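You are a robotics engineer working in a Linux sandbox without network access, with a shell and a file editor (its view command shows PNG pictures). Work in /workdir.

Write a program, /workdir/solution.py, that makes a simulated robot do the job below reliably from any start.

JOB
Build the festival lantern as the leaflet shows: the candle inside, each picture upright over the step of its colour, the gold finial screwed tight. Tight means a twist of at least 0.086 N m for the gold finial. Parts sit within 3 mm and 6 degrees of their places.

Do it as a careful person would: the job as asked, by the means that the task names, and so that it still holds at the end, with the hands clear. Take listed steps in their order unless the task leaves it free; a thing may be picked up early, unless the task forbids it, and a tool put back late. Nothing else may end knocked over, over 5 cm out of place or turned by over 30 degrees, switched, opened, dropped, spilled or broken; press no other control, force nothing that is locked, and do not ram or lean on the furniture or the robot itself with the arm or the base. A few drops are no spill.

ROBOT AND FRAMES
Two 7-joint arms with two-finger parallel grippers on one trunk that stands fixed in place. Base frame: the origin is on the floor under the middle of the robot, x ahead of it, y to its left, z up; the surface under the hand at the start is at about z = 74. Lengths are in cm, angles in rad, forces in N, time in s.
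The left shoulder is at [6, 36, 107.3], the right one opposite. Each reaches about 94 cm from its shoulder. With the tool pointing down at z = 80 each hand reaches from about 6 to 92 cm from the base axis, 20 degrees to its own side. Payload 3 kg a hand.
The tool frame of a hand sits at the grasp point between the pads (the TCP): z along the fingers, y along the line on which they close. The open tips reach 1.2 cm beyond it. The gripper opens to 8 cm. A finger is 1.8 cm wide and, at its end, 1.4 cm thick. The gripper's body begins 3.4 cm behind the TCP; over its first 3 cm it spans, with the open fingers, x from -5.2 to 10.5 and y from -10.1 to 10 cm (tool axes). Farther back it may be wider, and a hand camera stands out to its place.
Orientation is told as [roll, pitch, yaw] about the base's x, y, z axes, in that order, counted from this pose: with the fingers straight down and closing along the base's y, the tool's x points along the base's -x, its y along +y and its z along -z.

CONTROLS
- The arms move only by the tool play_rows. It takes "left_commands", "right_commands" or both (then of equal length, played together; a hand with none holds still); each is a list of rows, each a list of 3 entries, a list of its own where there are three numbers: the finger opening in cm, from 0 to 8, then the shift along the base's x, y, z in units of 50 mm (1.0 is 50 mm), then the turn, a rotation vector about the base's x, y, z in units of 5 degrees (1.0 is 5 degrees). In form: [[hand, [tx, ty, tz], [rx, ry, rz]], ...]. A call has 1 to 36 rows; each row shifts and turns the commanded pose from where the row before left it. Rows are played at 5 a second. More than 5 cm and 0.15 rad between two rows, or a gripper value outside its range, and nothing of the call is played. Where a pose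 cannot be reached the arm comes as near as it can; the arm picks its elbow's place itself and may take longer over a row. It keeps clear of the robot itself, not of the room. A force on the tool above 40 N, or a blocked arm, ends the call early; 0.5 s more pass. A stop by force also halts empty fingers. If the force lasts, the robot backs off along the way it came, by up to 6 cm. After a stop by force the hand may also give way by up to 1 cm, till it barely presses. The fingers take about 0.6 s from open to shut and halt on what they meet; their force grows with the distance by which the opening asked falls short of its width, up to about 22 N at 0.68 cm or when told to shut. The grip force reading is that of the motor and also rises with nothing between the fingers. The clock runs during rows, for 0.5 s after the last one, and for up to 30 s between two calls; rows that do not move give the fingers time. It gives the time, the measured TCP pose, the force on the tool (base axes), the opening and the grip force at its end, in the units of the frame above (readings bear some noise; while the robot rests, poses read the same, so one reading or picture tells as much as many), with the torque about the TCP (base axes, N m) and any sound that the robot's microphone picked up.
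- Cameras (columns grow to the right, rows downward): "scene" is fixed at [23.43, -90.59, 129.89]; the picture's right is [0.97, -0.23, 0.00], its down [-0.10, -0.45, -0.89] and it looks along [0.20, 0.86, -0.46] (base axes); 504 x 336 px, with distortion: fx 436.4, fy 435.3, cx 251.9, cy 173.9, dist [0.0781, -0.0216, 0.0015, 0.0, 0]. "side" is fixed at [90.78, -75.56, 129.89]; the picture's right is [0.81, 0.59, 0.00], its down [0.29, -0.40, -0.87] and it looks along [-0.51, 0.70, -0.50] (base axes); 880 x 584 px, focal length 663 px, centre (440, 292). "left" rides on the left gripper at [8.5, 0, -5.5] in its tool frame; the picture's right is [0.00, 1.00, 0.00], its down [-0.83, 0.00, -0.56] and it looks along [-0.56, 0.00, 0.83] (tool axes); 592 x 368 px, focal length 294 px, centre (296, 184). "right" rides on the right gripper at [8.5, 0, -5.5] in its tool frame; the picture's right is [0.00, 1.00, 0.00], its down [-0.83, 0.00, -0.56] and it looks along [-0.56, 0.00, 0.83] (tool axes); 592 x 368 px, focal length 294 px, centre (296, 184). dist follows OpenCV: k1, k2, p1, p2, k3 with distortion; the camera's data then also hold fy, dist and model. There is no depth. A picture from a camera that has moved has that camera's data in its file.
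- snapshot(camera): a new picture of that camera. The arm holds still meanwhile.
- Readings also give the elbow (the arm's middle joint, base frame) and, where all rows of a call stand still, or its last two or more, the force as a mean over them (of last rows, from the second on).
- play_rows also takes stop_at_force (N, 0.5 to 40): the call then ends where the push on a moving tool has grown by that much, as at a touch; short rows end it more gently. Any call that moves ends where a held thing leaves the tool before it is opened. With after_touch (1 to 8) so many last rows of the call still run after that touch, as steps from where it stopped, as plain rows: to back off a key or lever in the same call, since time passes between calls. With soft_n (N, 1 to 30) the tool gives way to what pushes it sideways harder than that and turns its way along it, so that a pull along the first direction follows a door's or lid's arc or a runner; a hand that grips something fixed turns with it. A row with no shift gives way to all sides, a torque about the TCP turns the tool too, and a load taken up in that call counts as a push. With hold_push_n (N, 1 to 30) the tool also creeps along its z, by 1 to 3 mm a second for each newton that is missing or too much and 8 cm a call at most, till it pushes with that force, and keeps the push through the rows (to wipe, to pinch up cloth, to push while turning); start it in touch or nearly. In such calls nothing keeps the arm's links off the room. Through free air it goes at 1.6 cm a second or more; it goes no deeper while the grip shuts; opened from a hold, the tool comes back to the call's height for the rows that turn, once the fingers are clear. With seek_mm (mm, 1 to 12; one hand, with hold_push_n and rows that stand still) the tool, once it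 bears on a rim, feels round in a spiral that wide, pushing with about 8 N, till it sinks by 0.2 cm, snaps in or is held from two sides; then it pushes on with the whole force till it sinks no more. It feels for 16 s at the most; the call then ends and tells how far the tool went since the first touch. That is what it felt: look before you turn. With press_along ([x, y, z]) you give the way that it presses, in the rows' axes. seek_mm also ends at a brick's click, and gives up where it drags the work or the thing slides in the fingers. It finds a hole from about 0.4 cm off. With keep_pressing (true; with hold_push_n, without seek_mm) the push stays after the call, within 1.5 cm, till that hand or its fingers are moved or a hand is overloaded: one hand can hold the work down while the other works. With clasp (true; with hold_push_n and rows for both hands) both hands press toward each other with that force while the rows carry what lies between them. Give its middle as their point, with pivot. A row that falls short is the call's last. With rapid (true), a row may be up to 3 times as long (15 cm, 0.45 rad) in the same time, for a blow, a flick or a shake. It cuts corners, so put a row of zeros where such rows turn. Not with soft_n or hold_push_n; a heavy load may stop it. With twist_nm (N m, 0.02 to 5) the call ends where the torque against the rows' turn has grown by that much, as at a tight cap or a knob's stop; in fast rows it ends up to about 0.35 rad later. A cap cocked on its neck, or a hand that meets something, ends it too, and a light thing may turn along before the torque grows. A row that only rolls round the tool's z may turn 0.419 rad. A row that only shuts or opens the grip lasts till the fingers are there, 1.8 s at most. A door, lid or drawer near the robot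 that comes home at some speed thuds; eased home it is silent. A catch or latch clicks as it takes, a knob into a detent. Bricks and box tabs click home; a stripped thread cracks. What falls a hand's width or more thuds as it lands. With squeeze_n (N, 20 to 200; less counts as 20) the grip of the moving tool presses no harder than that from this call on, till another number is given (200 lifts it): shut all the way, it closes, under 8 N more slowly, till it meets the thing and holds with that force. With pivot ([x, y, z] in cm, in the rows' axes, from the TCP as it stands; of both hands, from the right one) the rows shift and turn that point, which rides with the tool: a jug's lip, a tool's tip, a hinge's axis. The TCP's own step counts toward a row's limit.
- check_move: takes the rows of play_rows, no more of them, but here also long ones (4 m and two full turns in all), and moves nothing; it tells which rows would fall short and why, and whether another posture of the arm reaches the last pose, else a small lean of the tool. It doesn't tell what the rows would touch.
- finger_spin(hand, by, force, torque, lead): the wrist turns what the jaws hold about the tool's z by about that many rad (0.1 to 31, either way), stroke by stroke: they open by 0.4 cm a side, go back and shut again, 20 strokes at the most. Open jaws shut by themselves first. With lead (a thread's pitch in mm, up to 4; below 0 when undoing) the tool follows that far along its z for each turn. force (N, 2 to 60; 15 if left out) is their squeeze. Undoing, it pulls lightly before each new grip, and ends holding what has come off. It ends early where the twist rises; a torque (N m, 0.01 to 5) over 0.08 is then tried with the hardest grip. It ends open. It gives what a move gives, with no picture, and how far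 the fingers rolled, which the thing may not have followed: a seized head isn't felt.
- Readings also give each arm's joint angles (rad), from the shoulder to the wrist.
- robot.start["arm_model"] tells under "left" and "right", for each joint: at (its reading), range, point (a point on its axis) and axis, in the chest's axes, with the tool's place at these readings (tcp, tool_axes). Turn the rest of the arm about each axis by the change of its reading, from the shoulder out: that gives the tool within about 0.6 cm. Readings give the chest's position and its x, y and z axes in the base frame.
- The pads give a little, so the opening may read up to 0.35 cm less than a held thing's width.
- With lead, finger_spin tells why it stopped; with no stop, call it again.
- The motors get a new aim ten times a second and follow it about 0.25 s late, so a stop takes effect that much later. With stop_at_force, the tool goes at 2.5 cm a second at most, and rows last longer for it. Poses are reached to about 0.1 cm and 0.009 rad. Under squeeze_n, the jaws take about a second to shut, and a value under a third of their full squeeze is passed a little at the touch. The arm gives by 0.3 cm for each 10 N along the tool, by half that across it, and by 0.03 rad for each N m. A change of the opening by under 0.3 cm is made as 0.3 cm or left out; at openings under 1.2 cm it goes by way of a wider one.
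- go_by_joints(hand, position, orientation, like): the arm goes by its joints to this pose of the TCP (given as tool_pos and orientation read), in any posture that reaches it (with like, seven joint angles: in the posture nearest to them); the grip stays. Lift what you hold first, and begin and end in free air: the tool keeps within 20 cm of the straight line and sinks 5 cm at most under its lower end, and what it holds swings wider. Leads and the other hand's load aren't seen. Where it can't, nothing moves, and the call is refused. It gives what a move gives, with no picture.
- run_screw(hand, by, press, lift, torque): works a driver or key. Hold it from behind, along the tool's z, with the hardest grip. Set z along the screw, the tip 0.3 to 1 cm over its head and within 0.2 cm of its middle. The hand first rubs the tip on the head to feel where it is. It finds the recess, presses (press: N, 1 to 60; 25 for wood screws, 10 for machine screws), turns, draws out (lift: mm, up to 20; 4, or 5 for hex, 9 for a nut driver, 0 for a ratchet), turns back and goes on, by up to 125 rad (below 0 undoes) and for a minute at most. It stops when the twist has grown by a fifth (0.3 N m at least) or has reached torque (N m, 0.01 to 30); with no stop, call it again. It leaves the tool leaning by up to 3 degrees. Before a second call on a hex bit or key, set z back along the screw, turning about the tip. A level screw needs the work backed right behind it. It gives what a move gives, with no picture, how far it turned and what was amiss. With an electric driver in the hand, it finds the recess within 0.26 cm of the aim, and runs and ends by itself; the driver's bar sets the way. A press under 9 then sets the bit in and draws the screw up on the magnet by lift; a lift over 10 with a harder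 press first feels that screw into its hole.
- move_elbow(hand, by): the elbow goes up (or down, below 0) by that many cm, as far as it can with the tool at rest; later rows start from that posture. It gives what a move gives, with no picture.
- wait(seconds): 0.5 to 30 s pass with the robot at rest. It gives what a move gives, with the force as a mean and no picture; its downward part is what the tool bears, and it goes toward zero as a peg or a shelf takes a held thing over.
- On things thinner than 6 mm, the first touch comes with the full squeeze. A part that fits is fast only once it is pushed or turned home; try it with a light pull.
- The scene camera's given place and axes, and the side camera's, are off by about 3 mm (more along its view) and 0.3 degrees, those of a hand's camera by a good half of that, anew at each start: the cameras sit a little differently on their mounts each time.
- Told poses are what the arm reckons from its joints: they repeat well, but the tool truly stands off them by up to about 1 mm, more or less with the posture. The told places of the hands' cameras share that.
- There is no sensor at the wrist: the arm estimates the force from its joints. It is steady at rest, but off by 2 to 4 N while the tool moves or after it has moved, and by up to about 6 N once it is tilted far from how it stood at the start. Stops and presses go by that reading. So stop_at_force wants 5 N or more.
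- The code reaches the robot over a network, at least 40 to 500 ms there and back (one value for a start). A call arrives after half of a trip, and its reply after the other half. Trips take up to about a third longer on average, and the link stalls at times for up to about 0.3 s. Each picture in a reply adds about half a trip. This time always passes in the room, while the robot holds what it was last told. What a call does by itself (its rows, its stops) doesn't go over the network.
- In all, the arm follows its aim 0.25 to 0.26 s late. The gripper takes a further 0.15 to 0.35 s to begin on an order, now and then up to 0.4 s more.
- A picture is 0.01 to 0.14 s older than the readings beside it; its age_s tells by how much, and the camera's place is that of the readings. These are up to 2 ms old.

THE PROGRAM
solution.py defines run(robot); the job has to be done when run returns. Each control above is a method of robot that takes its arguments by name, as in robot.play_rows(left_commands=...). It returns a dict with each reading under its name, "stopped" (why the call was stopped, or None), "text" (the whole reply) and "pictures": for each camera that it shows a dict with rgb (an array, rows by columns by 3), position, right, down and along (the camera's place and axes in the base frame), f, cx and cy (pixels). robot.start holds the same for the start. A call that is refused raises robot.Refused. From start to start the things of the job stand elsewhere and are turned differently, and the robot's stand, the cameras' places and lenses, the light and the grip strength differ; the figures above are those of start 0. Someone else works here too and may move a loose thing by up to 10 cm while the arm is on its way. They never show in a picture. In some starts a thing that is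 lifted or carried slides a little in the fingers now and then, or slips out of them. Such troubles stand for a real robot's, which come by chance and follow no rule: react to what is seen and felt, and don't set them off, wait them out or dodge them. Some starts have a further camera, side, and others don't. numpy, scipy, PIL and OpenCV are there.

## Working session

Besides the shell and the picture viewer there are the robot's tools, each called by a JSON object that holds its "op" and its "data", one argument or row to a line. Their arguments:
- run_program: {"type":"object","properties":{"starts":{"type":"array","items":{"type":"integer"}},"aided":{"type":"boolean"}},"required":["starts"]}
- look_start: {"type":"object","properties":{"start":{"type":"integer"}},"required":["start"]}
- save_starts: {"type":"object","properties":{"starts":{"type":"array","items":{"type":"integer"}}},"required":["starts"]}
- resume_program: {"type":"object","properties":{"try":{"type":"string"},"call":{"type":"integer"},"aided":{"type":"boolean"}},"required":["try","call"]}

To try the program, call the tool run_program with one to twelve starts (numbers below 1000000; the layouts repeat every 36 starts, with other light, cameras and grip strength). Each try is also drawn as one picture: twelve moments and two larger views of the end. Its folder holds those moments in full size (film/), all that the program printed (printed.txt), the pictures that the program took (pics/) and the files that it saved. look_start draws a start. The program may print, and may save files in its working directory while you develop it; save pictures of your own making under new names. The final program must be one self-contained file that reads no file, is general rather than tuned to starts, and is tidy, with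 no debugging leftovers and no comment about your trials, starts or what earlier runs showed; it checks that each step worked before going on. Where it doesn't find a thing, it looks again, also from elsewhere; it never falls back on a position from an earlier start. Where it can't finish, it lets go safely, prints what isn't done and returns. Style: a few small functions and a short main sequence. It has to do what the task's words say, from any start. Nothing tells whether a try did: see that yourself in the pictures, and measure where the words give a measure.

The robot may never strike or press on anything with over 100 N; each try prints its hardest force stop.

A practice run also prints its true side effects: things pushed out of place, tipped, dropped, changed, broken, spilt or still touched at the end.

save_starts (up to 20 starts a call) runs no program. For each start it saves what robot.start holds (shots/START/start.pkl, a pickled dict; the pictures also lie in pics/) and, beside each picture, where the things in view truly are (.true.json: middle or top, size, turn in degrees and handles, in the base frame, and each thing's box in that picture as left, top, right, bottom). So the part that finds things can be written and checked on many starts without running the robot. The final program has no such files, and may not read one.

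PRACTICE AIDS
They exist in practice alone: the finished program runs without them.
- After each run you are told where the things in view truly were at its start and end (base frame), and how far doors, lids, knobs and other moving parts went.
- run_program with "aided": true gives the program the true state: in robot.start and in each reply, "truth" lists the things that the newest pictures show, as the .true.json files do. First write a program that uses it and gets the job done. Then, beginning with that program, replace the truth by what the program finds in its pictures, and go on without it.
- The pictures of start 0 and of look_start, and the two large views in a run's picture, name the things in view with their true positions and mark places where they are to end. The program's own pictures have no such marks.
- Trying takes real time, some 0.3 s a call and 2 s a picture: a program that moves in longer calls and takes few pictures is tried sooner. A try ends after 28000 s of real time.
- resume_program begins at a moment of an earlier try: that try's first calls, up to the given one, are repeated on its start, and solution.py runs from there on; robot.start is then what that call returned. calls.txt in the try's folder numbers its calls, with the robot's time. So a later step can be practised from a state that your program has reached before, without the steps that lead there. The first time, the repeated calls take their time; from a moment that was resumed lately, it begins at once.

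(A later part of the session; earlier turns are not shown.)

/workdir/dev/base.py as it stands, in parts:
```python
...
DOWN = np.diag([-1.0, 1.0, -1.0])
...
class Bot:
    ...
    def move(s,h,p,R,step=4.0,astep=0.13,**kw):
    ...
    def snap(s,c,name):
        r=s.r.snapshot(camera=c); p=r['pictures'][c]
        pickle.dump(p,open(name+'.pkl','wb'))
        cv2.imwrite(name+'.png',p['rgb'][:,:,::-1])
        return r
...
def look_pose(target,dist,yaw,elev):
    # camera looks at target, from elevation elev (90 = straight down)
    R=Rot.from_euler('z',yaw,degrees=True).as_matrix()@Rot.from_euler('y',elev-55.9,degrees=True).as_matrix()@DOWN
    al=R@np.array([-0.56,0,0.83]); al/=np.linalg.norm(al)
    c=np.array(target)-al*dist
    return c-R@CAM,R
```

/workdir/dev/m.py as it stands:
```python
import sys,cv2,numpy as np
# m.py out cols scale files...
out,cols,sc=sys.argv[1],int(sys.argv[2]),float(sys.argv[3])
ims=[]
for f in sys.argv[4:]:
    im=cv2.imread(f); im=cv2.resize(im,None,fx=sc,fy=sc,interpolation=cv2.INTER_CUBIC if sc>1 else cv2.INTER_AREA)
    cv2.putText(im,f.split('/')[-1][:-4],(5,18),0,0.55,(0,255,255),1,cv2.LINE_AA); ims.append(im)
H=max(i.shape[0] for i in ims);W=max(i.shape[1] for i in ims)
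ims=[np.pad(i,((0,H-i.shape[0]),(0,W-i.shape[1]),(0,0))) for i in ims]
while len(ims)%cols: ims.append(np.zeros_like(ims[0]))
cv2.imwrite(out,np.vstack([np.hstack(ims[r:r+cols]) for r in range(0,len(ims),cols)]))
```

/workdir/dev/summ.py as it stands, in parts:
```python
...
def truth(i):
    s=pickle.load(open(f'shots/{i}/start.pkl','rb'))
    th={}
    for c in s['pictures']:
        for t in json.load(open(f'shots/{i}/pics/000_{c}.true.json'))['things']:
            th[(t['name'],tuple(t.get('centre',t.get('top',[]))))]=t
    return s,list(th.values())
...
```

View /workdir/dev/a.png

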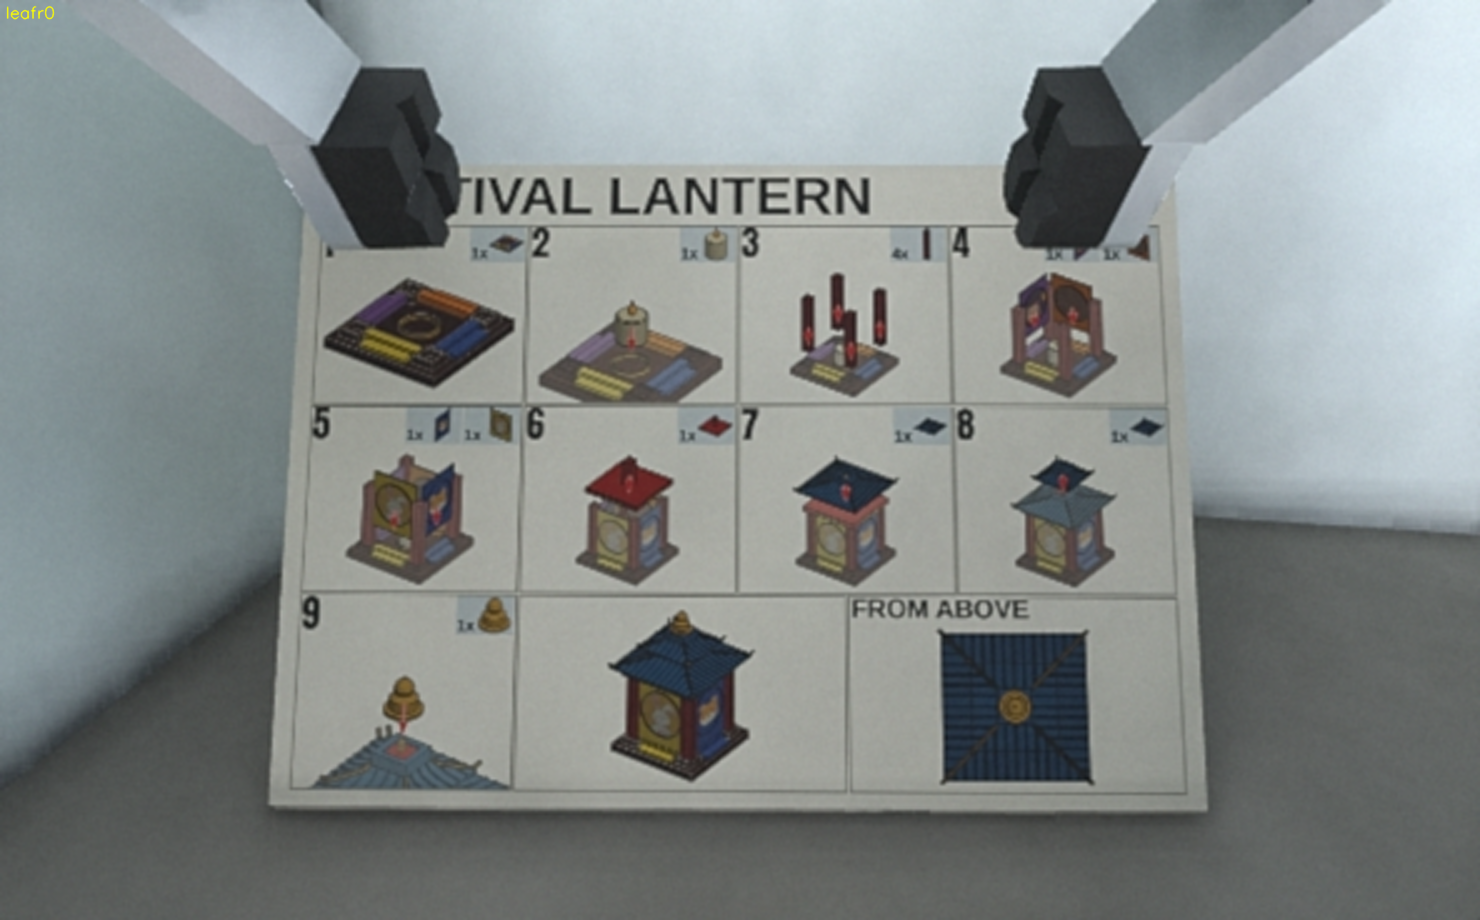

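View /workdir/dev/b.png

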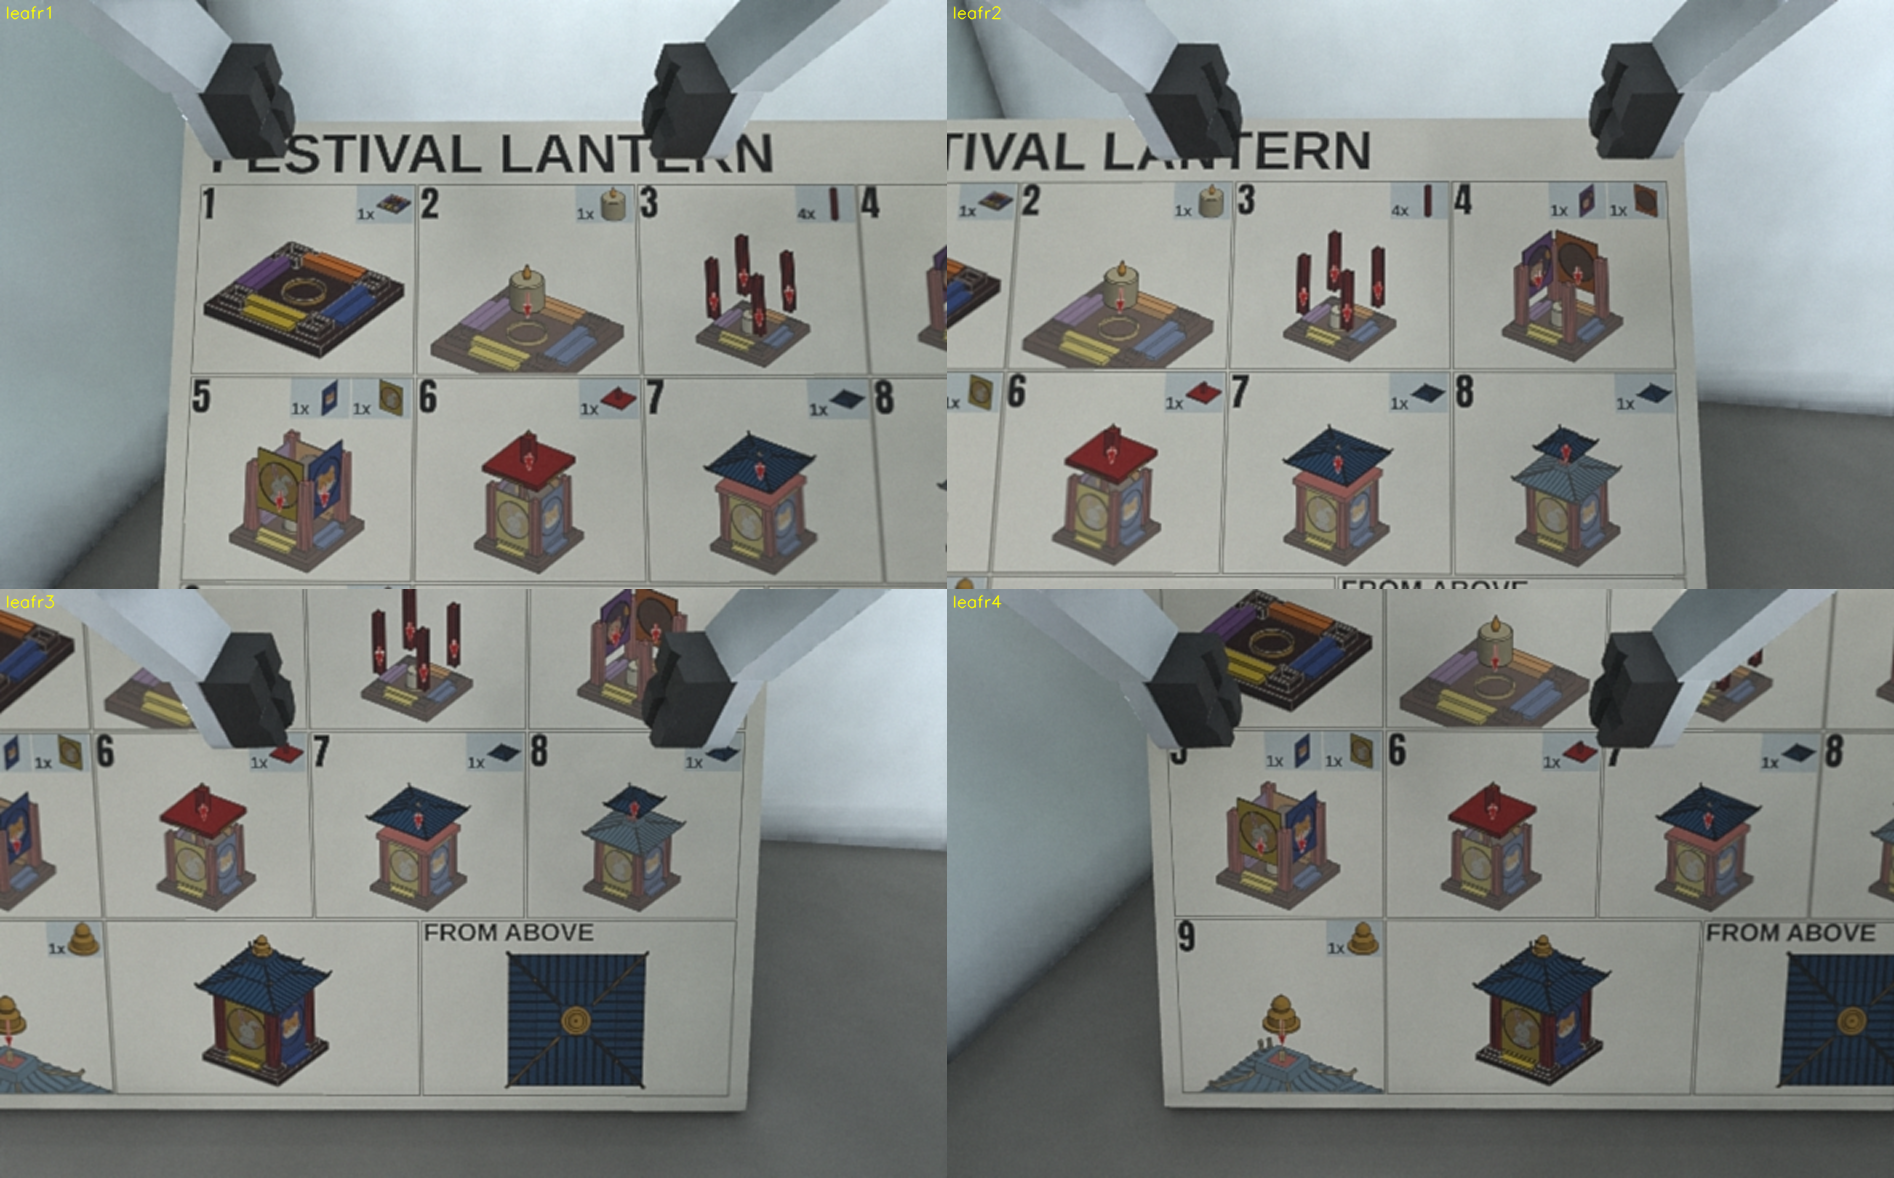

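```bash
cd /workdir/runs/003_start0; python3 ../../dev/m.py ../../dev/a.png 2 1.6 plinth0.png plinth1.png post0.png post1.png frame0.png sroof0.png;  python3 ../../dev/m.py ../../dev/b.png 2 1.6 fin0.png lroof0.png pan0.png pan1.png
```

```text
(no output)
```

View /workdir/dev/a.png

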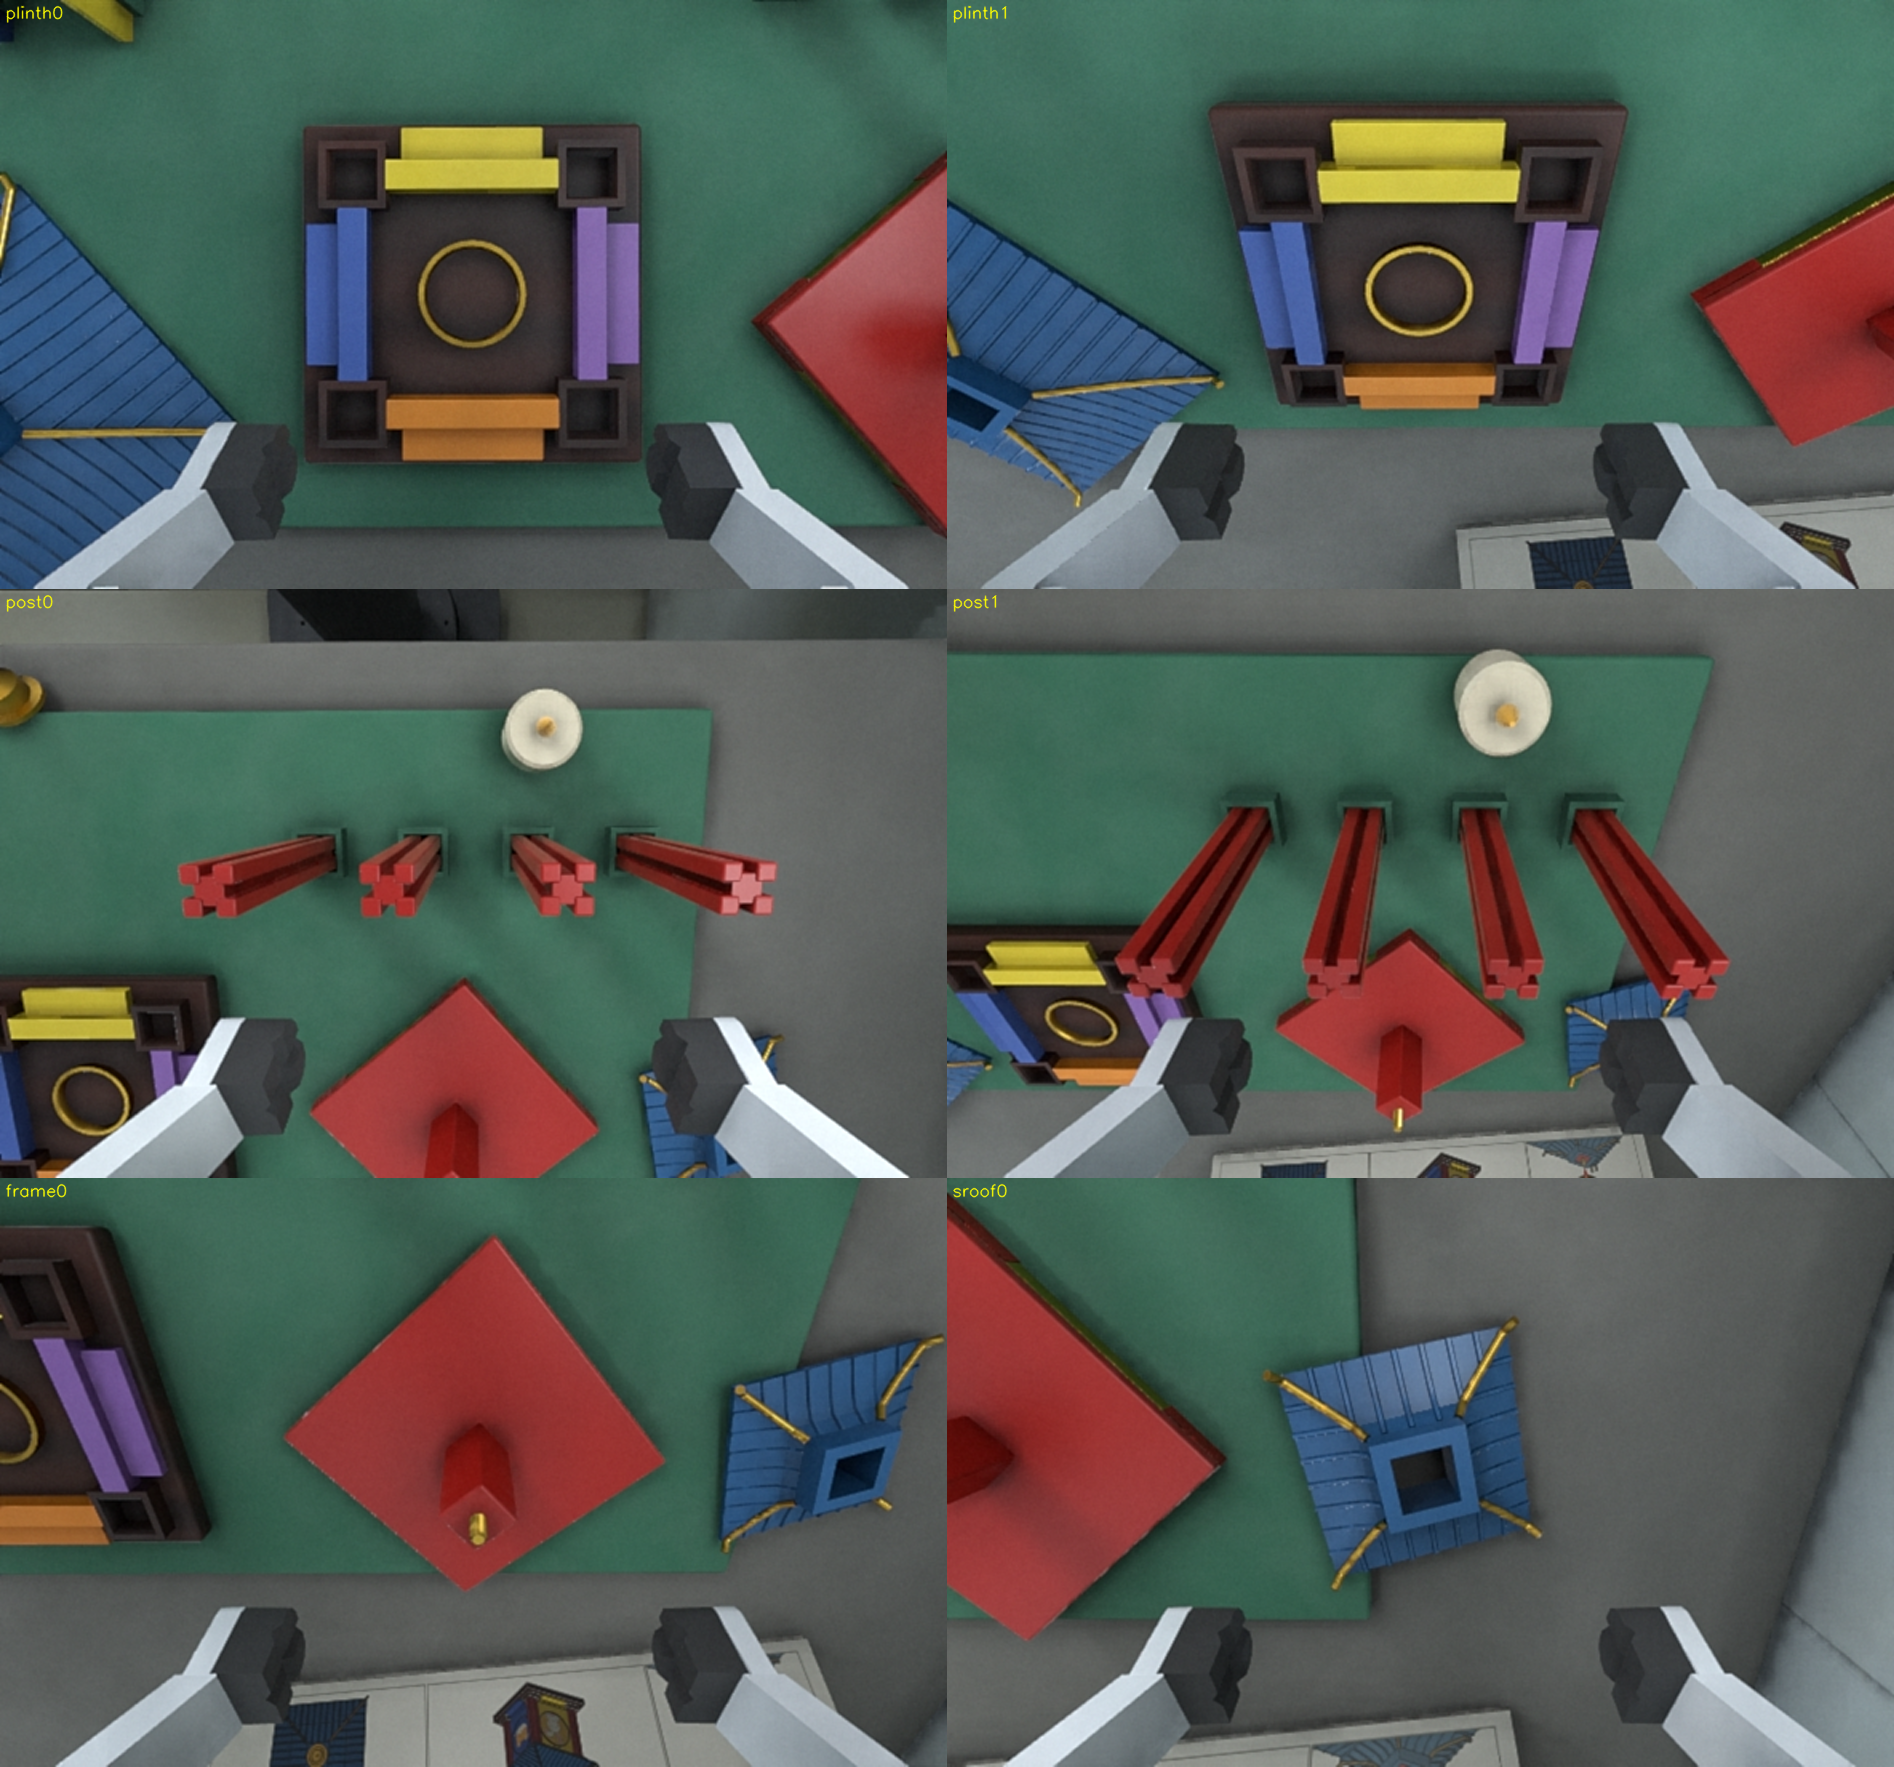

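View /workdir/dev/b.png

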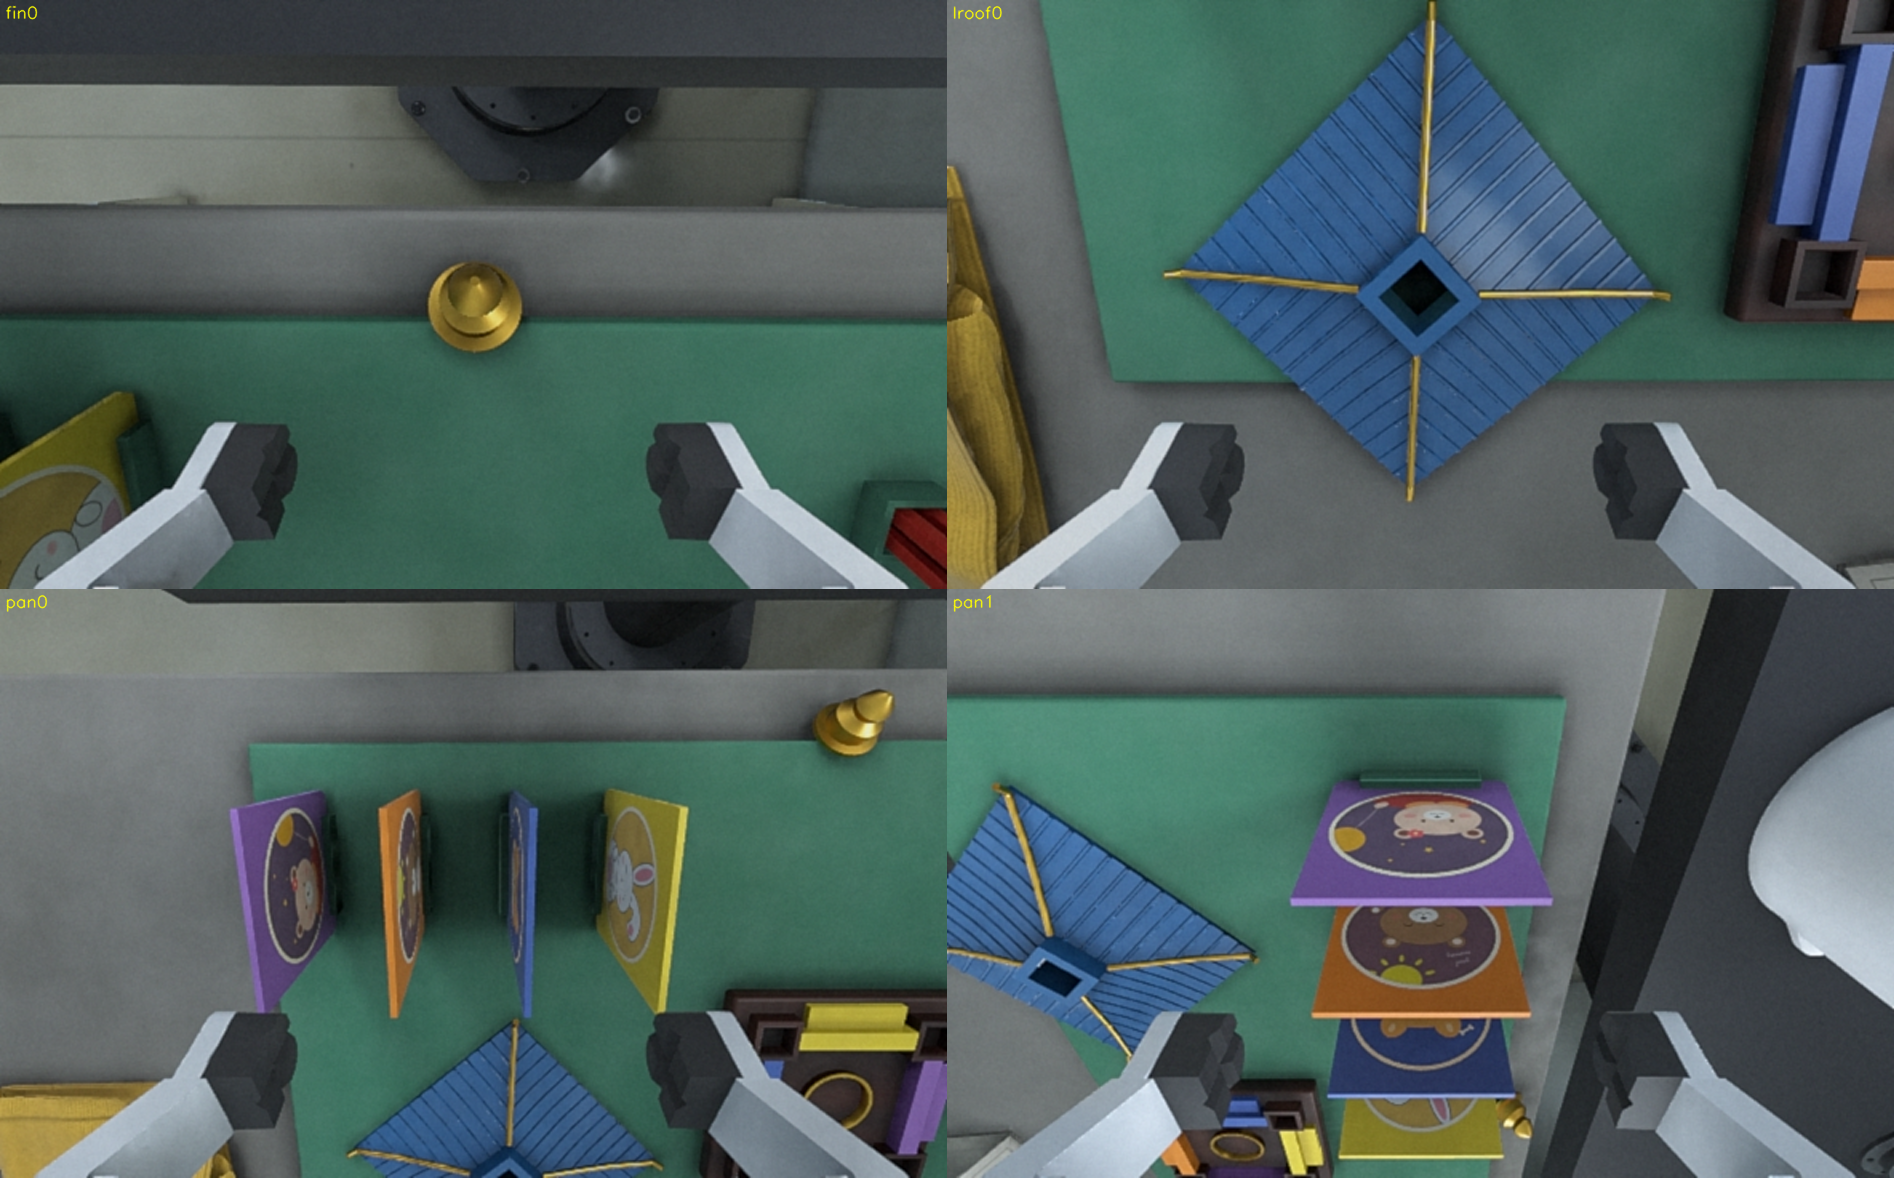

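```bash
cd /workdir; cat > dev/pancrop.py <<'E'
import pickle, json, numpy as np, cv2, sys
sys.path.insert(0,'dev')
ims=[]
for i in range(36):
    s=pickle.load(open(f'shots/{i}/start.pkl','rb'))
    best=None
    for c in ['side','scene']:
        th=[t for t in json.load(open(f'shots/{i}/pics/000_{c}.true.json'))['things'] if 'panel' in t['name'] and 'box' in t]
        if len(th)<3: continue
        b=np.array([t['box'] for t in th]); bb=[b[:,0].min(),b[:,1].min(),b[:,2].max(),b[:,3].max()]
        a=(bb[2]-bb[0])*(bb[3]-bb[1])
        if best is None or a>best[0]: best=(a,c,bb)
    if best is None: ims.append(np.zeros((300,300,3),np.uint8)); continue
    _,c,bb=best
    im=s['pictures'][c]['rgb'][max(0,bb[1]-3):bb[3]+3,max(0,bb[0]-3):bb[2]+3,::-1]
    k=300/max(im.shape[:2]); im=cv2.resize(im,None,fx=k,fy=k,interpolation=cv2.INTER_CUBIC)[:300,:300]
    im=np.pad(im,((0,300-im.shape[0]),(0,300-im.shape[1]),(0,0))); im=np.clip(im*1.4,0,255).astype(np.uint8)
    cv2.putText(im,str(i),(5,25),0,0.8,(0,255,255),2); ims.append(im)
cv2.imwrite('dev/a.png',np.vstack([np.hstack(ims[r*6:r*6+6]) for r in range(6)]))
E
python3 dev/pancrop.py
```

```text
(no output)
```

View /workdir/dev/a.png

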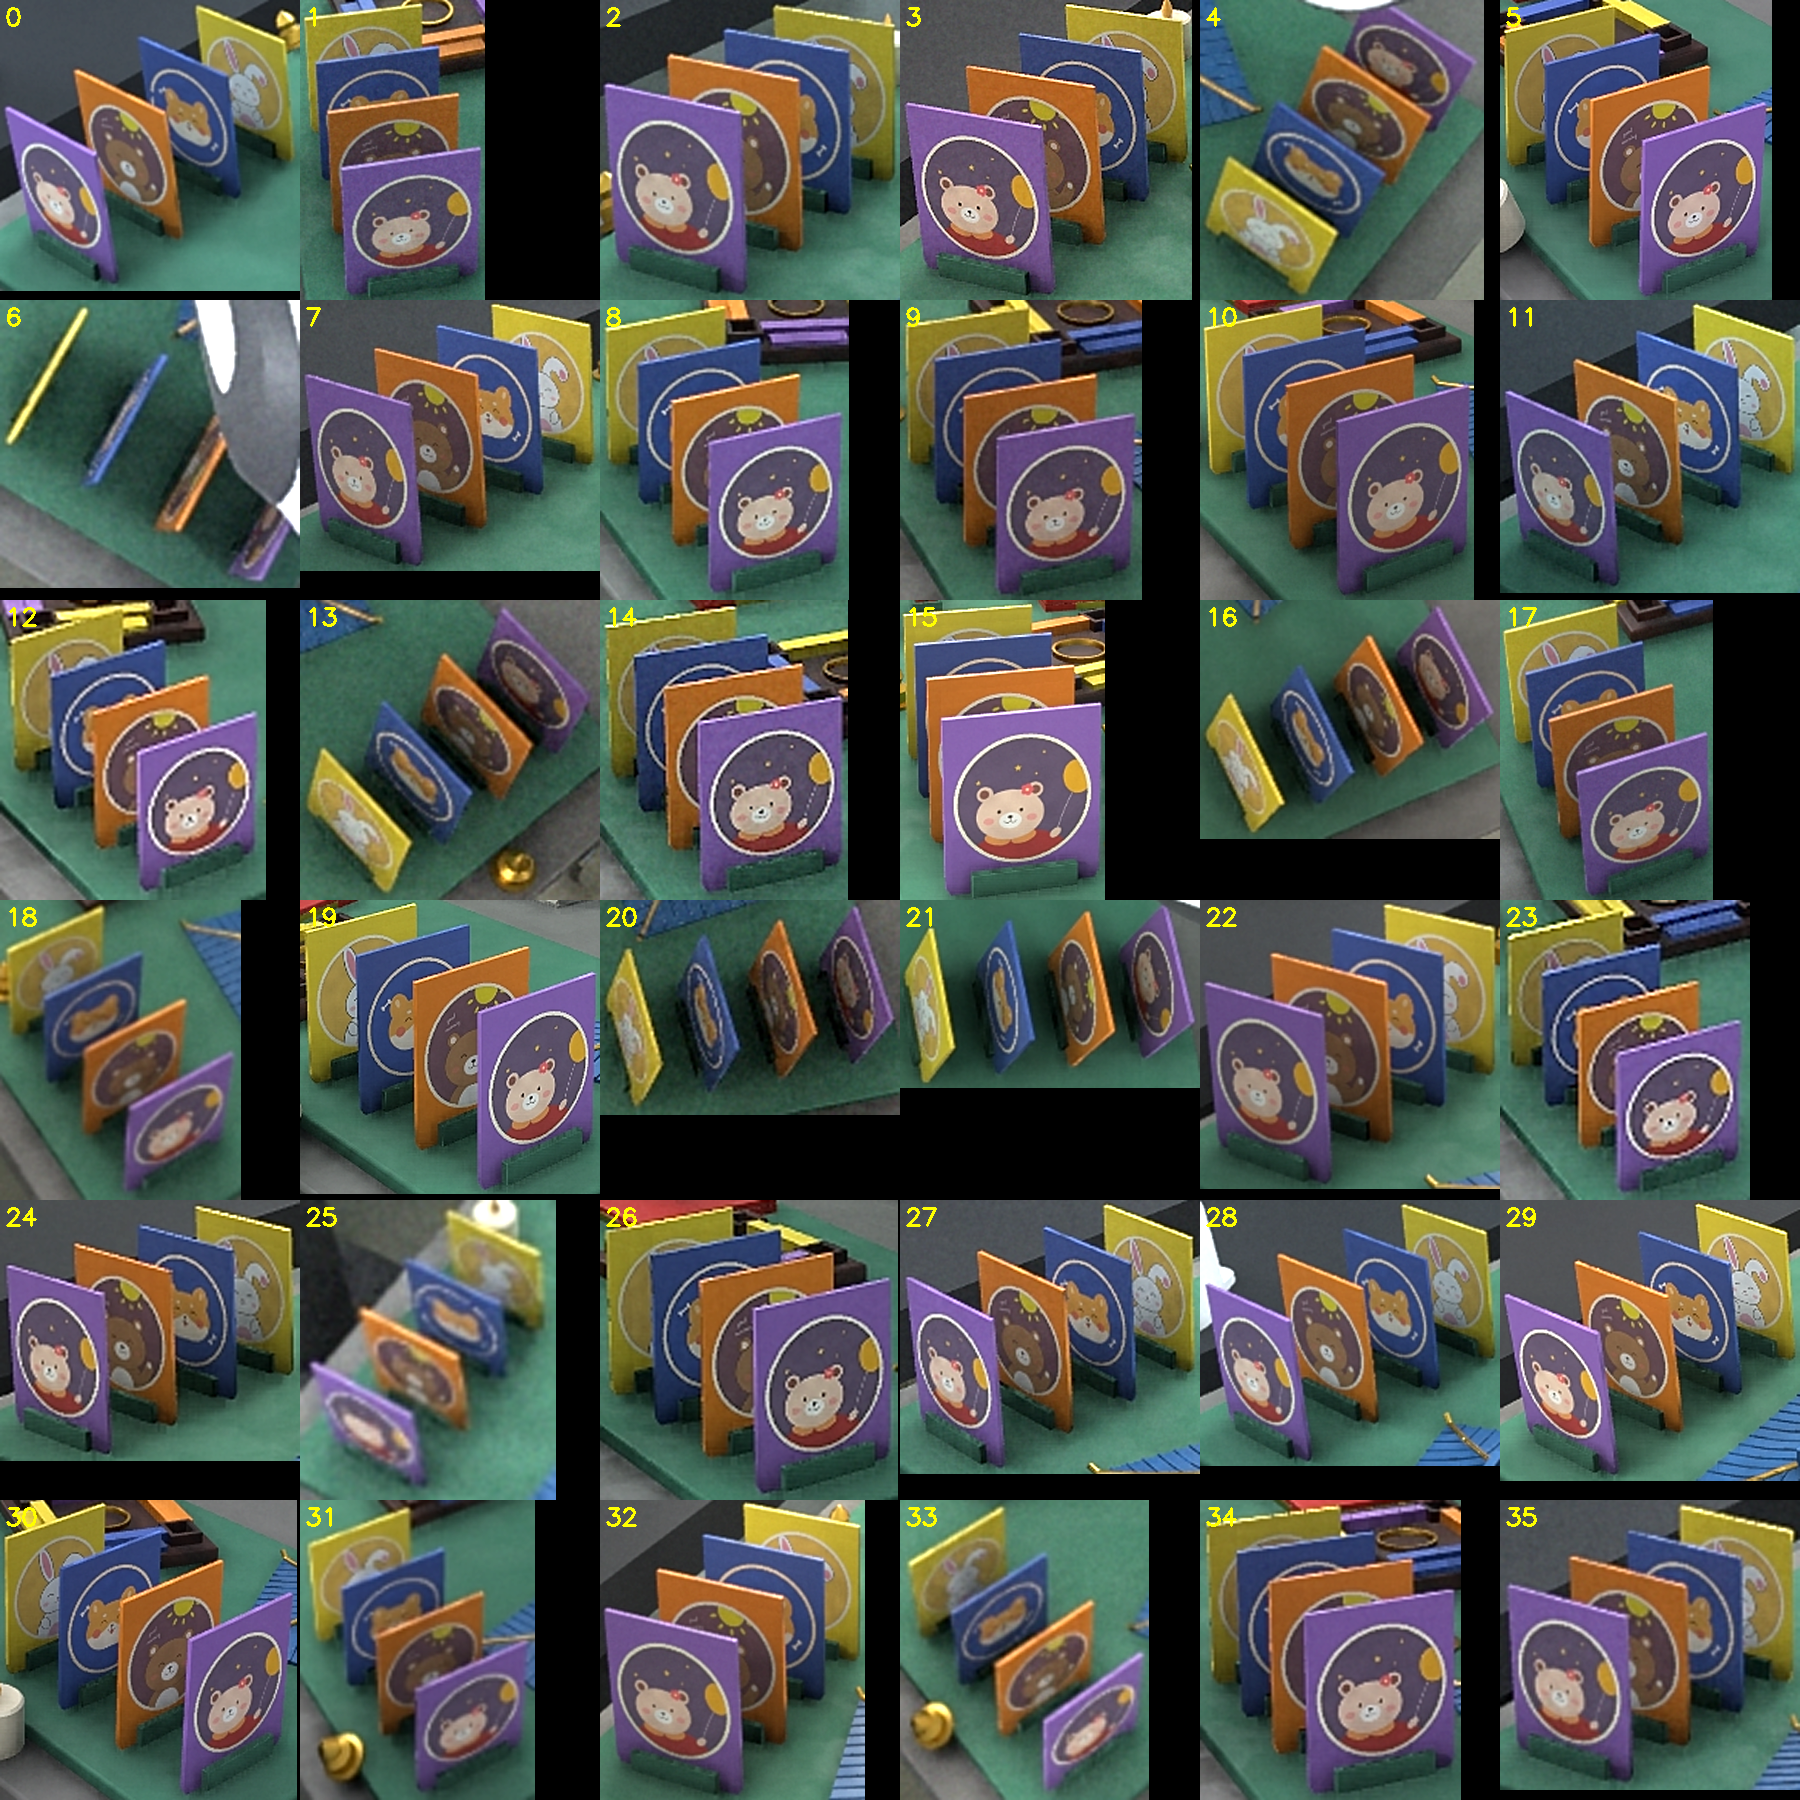

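```bash
cd /workdir; cat dev/base.py > solution.py; cat >> solution.py <<'E'
def run(robot):
    b=Bot(robot)
    def look(h,t,d,yaw,el,name):
        p,R=look_pose(t,d,yaw,el); print(name,np.round(p,1))
        r=b.move(h,p,R); b.snap(h,name)
    b.move('left',[45,35,105],DOWN)
    P=[48.5,-6.2,77]
    look('right',P,15,0,90,'pl0')
    look('right',[43.5,-11.2,77.6],11,0,90,'pl1')
    look('right',P,17,0,50,'pl2')
    look('right',P,19,90,75,'pl3')
    look('right',P,19,-60,75,'pl4')
    b.move('right',[45,-6,95],DOWN)
    look('right',[42,-6.2,77],13,0,25,'pl5')
    b.move('right',[45,-15,98],DOWN)
    look('right',[54.3,-27.9,77],16,42,90,'lr0')
    look('right',[54.3,-27.9,77],17,-48,45,'lr1')
    b.move('right',[45,-25,100],DOWN)
    look('right',[32.5,-30.6,85],14,0,90,'pa0')
    b.move('right',[40,-25,100],DOWN)
    look('right',[24.1,-8.9,76.5],11.5,90,70,'fi0')
    b.move('right',[35,-25,100],DOWN)
    b.move('right',[45,-35,105],DOWN)
    look('left',[33.5,17.3,87.6],10,0,90,'po0')
    look('left',[33.5,20.3,87.6],10,0,90,'po1')
    b.move('left',[40,20,100],DOWN)
    look('left',[50.5,15.9,80],16,-49,90,'fr0')
    look('left',[50.5,15.9,79],20,-49,45,'fr1')
    b.move('left',[50,20,100],DOWN)
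    look('left',[51.2,33.2,77],12,12,90,'sr0')
    b.move('left',[40,20,100],DOWN)
    look('left',[27.1,20.7,78],14,-90,65,'ca0')
E
```

```text
(no output)
```

{"op": "run_program", "data": {
  "starts": [0]
}}

```text
start 0: the program ran to its end; ended at 72 s after 42 calls; force stops 0; side effects: la post1 is still touched; picture: runs/004_start0/film.png
truly, at the start (base frame, cm): lantern plinth middle [48.5, -6.2, 76.4], turned -90.0 degrees; battery candle middle [27.1, 20.7, 77.8], turned -80.0 degrees; lantern post middle [33.5, 26.3, 81.4], turned -90.0 degrees; lantern post middle [33.5, 20.3, 81.4], turned -90.0 degrees; lantern post middle [33.5, 14.3, 81.4], turned -90.0 degrees; lantern post middle [33.5, 8.3, 81.4], turned -90.0 degrees; yellow picture panel middle [32.5, -22.2, 80.4], turned 0.0 degrees; blue picture panel middle [32.5, -27.8, 80.4], turned 0.0 degrees; orange picture panel middle [32.5, -33.4, 80.4], turned 0.0 degrees; purple picture panel middle [32.5, -39.0, 80.4], turned 0.0 degrees; top frame middle [50.5, 15.9, 79.3], turned 41.0 degrees; large roof middle [54.3, -27.9, 76.7], turned 132.0 degrees; small roof middle [51.2, 33.2, 76.2], turned -78.0 degrees; gold finial middle [24.1, -8.9, 76.2], turned 64.0 degrees; green craft board middle [42.5, -6.2, 75.3], turned -90.0 degrees; lantern leaflet middle [78.1, 18.6, 87.3], turned -82.0 degrees
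truly, at the end (base frame, cm): lantern plinth middle [48.5, -6.2, 76.4], turned -90.0 degrees; battery candle middle [27.1, 20.7, 77.8], turned -80.0 degrees; lantern post middle [33.5, 26.3, 81.4], turned -90.0 degrees; lantern post middle [31.7, 20.3, 81.4], turned -90.0 degrees; lantern post middle [33.5, 14.3, 81.4], turned -90.0 degrees; lantern post middle [33.5, 8.3, 81.4], turned -90.0 degrees; yellow picture panel middle [32.5, -22.2, 80.4], turned 0.0 degrees; blue picture panel middle [32.5, -27.8, 80.4], turned 0.0 degrees; orange picture panel middle [32.5, -33.4, 80.4], turned 0.0 degrees; purple picture panel middle [32.5, -39.0, 80.4], turned 0.0 degrees; top frame middle [50.5, 15.9, 79.3], turned 41.0 degrees; large roof middle [54.3, -27.9, 76.7], turned 132.0 degrees; small roof middle [51.2, 33.2, 76.2], turned -78.0 degrees; gold finial middle [24.1, -8.9, 76.2], turned 64.0 degrees; green craft board middle [42.5, -6.2, 75.3], turned -90.0 degrees; yellow t-shirt middle [61.6, -56.1, 75.2], its own corners (two of the hem, then the upper outer ends) [[49.1, -49.0, 74.2], [50.4, -48.7, 75.2], [59.2, -57.2, 75.6], [59.7, -58.8, 74.5]], the middle of its top edge [51.9, -63.3, 74.9], 25% lying open
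left move err [-0.08 -0.02 -0.03] [-0.003 -0.001 -0.   ] [] 1.9
pl0 [52.5 -6.2 82.7]
right move err [ 0.07 -0.09  0.03] [0.002 0.002 0.001] [] 4.8
pl1 [ 47.5 -11.2  79.3]
right move err [-0.02  0.24  0.01] [0.002 0.002 0.001] [] 7.0
pl2 [46.6 -6.2 85.4]
right move err [-0.02 -0.1   0.01] [ 0.    -0.004  0.   ] [] 9.7
pl3 [48.5 -4.9 87.4]
right move err [ 0.05  0.03 -0.  ] [ 0.     0.002 -0.002] [] 13.4
pl4 [49.2 -7.4 87.4]
right move err [-0.01  0.   -0.03] [-0.004  0.01  -0.008] [] 18.7
right move err [ 0.   -0.03  0.  ] [0.003 0.002 0.01 ] [] 21.7
pl5 [40.3 -6.2 82.2]
right move err [ 0.03 -0.04 -0.05] [ 0.003  0.001 -0.006] [] 25.0
right move err [-0.03  0.02  0.06] [0.002 0.001 0.005] [] 27.2
lr0 [ 57.3 -25.2  83.7]
right move err [ 0.12 -0.04  0.06] [ 0.007 -0.004 -0.002] [] 30.3
lr1 [ 52.6 -26.   85.2]
right move err [ 0.04  0.02 -0.06] [-0.001  0.006 -0.002] [] 35.0
right move err [-0.01  0.03  0.04] [ 0.002 -0.002  0.   ] [] 37.6
pa0 [ 36.5 -30.6  89.7]
right move err [ 0.07 -0.01  0.03] [ 0.    -0.005  0.002] [] 39.4
right move err [ 0.02 -0.05 -0.04] [ 0.002  0.005 -0.   ] [] 41.5
fi0 [24.1 -5.9 79.9]
right move err [ 0.06 -0.04  0.05] [-0.002 -0.002 -0.003] [] 44.9
right move err [-0.12 -0.05  0.01] [0.    0.    0.002] [] 48.6
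right move err [ 0.03 -0.06  0.  ] [0.002 0.003 0.005] [] 50.2
po0 [37.5 17.3 88.3]
left move err [-0.04 -0.02 -0.03] [ 0.002  0.004 -0.001] [] 52.4
po1 [37.5 20.3 88.3]
left move err [0.04 0.09 0.03] [-0.003 -0.     0.002] [] 53.7
left move err [ 0.06 -0.07 -0.01] [ 0.004 -0.    -0.004] [] 55.9
fr0 [53.1 12.9 86.7]
left move err [-0.06 -0.05 -0.02] [-0.002 -0.002  0.002] [] 58.3
fr1 [47.4 19.5 89.4]
left move err [0.01 0.08 0.07] [-0.003  0.     0.001] [] 60.8
left move err [-0.07 -0.04  0.08] [0.002 0.005 0.005] [] 63.4
sr0 [55.1 34.  79.7]
left move err [ 0.02  0.04 -0.08] [-0.002 -0.    -0.004] [] 65.5
left move err [0.02 0.   0.08] [ 0.002 -0.003  0.003] [] 68.2
ca0 [27.1 19.1 83.9]
left move err [ 0.94 -0.31  0.48] [-0.007 -0.019 -0.004] [] 71.8
```

{"op": "look_start", "data": {
  "start": 6
}}

```text
t: 0.0
left_tool_pos: [45.74, 26.85, 105.32]
left_orientation: [0.0, -0.002, 0.0]
left_wrist_force: [0.0, 0.0, 0.0]
left_wrist_torque: [0.0, 0.0, 0.0]
left_finger_gap: 8.0
left_grip_force: 0.1
left_joint angles: [0.093, -0.41, 0.127, 2.541, 0.059, 1.005, 0.18]
left_elbow: [0.79, 35.4, 139.51]
right_tool_pos: [54.6, -16.52, 104.43]
right_orientation: [0.0, 0.0, 0.0]
right_wrist_force: [0.0, 0.0, 0.0]
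right_wrist_torque: [0.0, 0.0, 0.0]
right_finger_gap: 8.0
right_grip_force: 0.0
right_joint angles: [0.3, -0.044, 0.08, 2.192, 0.003, 0.991, 0.379]
right_elbow: [12.39, -33.3, 139.21]
chest position: [0.01, 0.0, 107.32]
chest axes: [[1.0, 0.0004, 0.0], [-0.0004, 1.0, 0.0], [0.0, 0.0, 1.0]]
pictures: runs/005_start6/pics/000_scene.png, runs/005_start6/pics/000_right.png, runs/005_start6/pics/000_left.png, runs/005_start6/pics/000_side.png
```

```bash
cd /workdir/runs/004_start0; python3 ../../dev/m.py ../../dev/a.png 2 1.6 pl[0-5].png;  python3 ../../dev/m.py ../../dev/b.png 2 1.6 lr0.png lr1.png fr0.png fr1.png sr0.png fi0.png; python3 ../../dev/m.py ../../dev/c.png 2 1.6 pa0.png po0.png po1.png ca0.png
```

```text
(no output)
```

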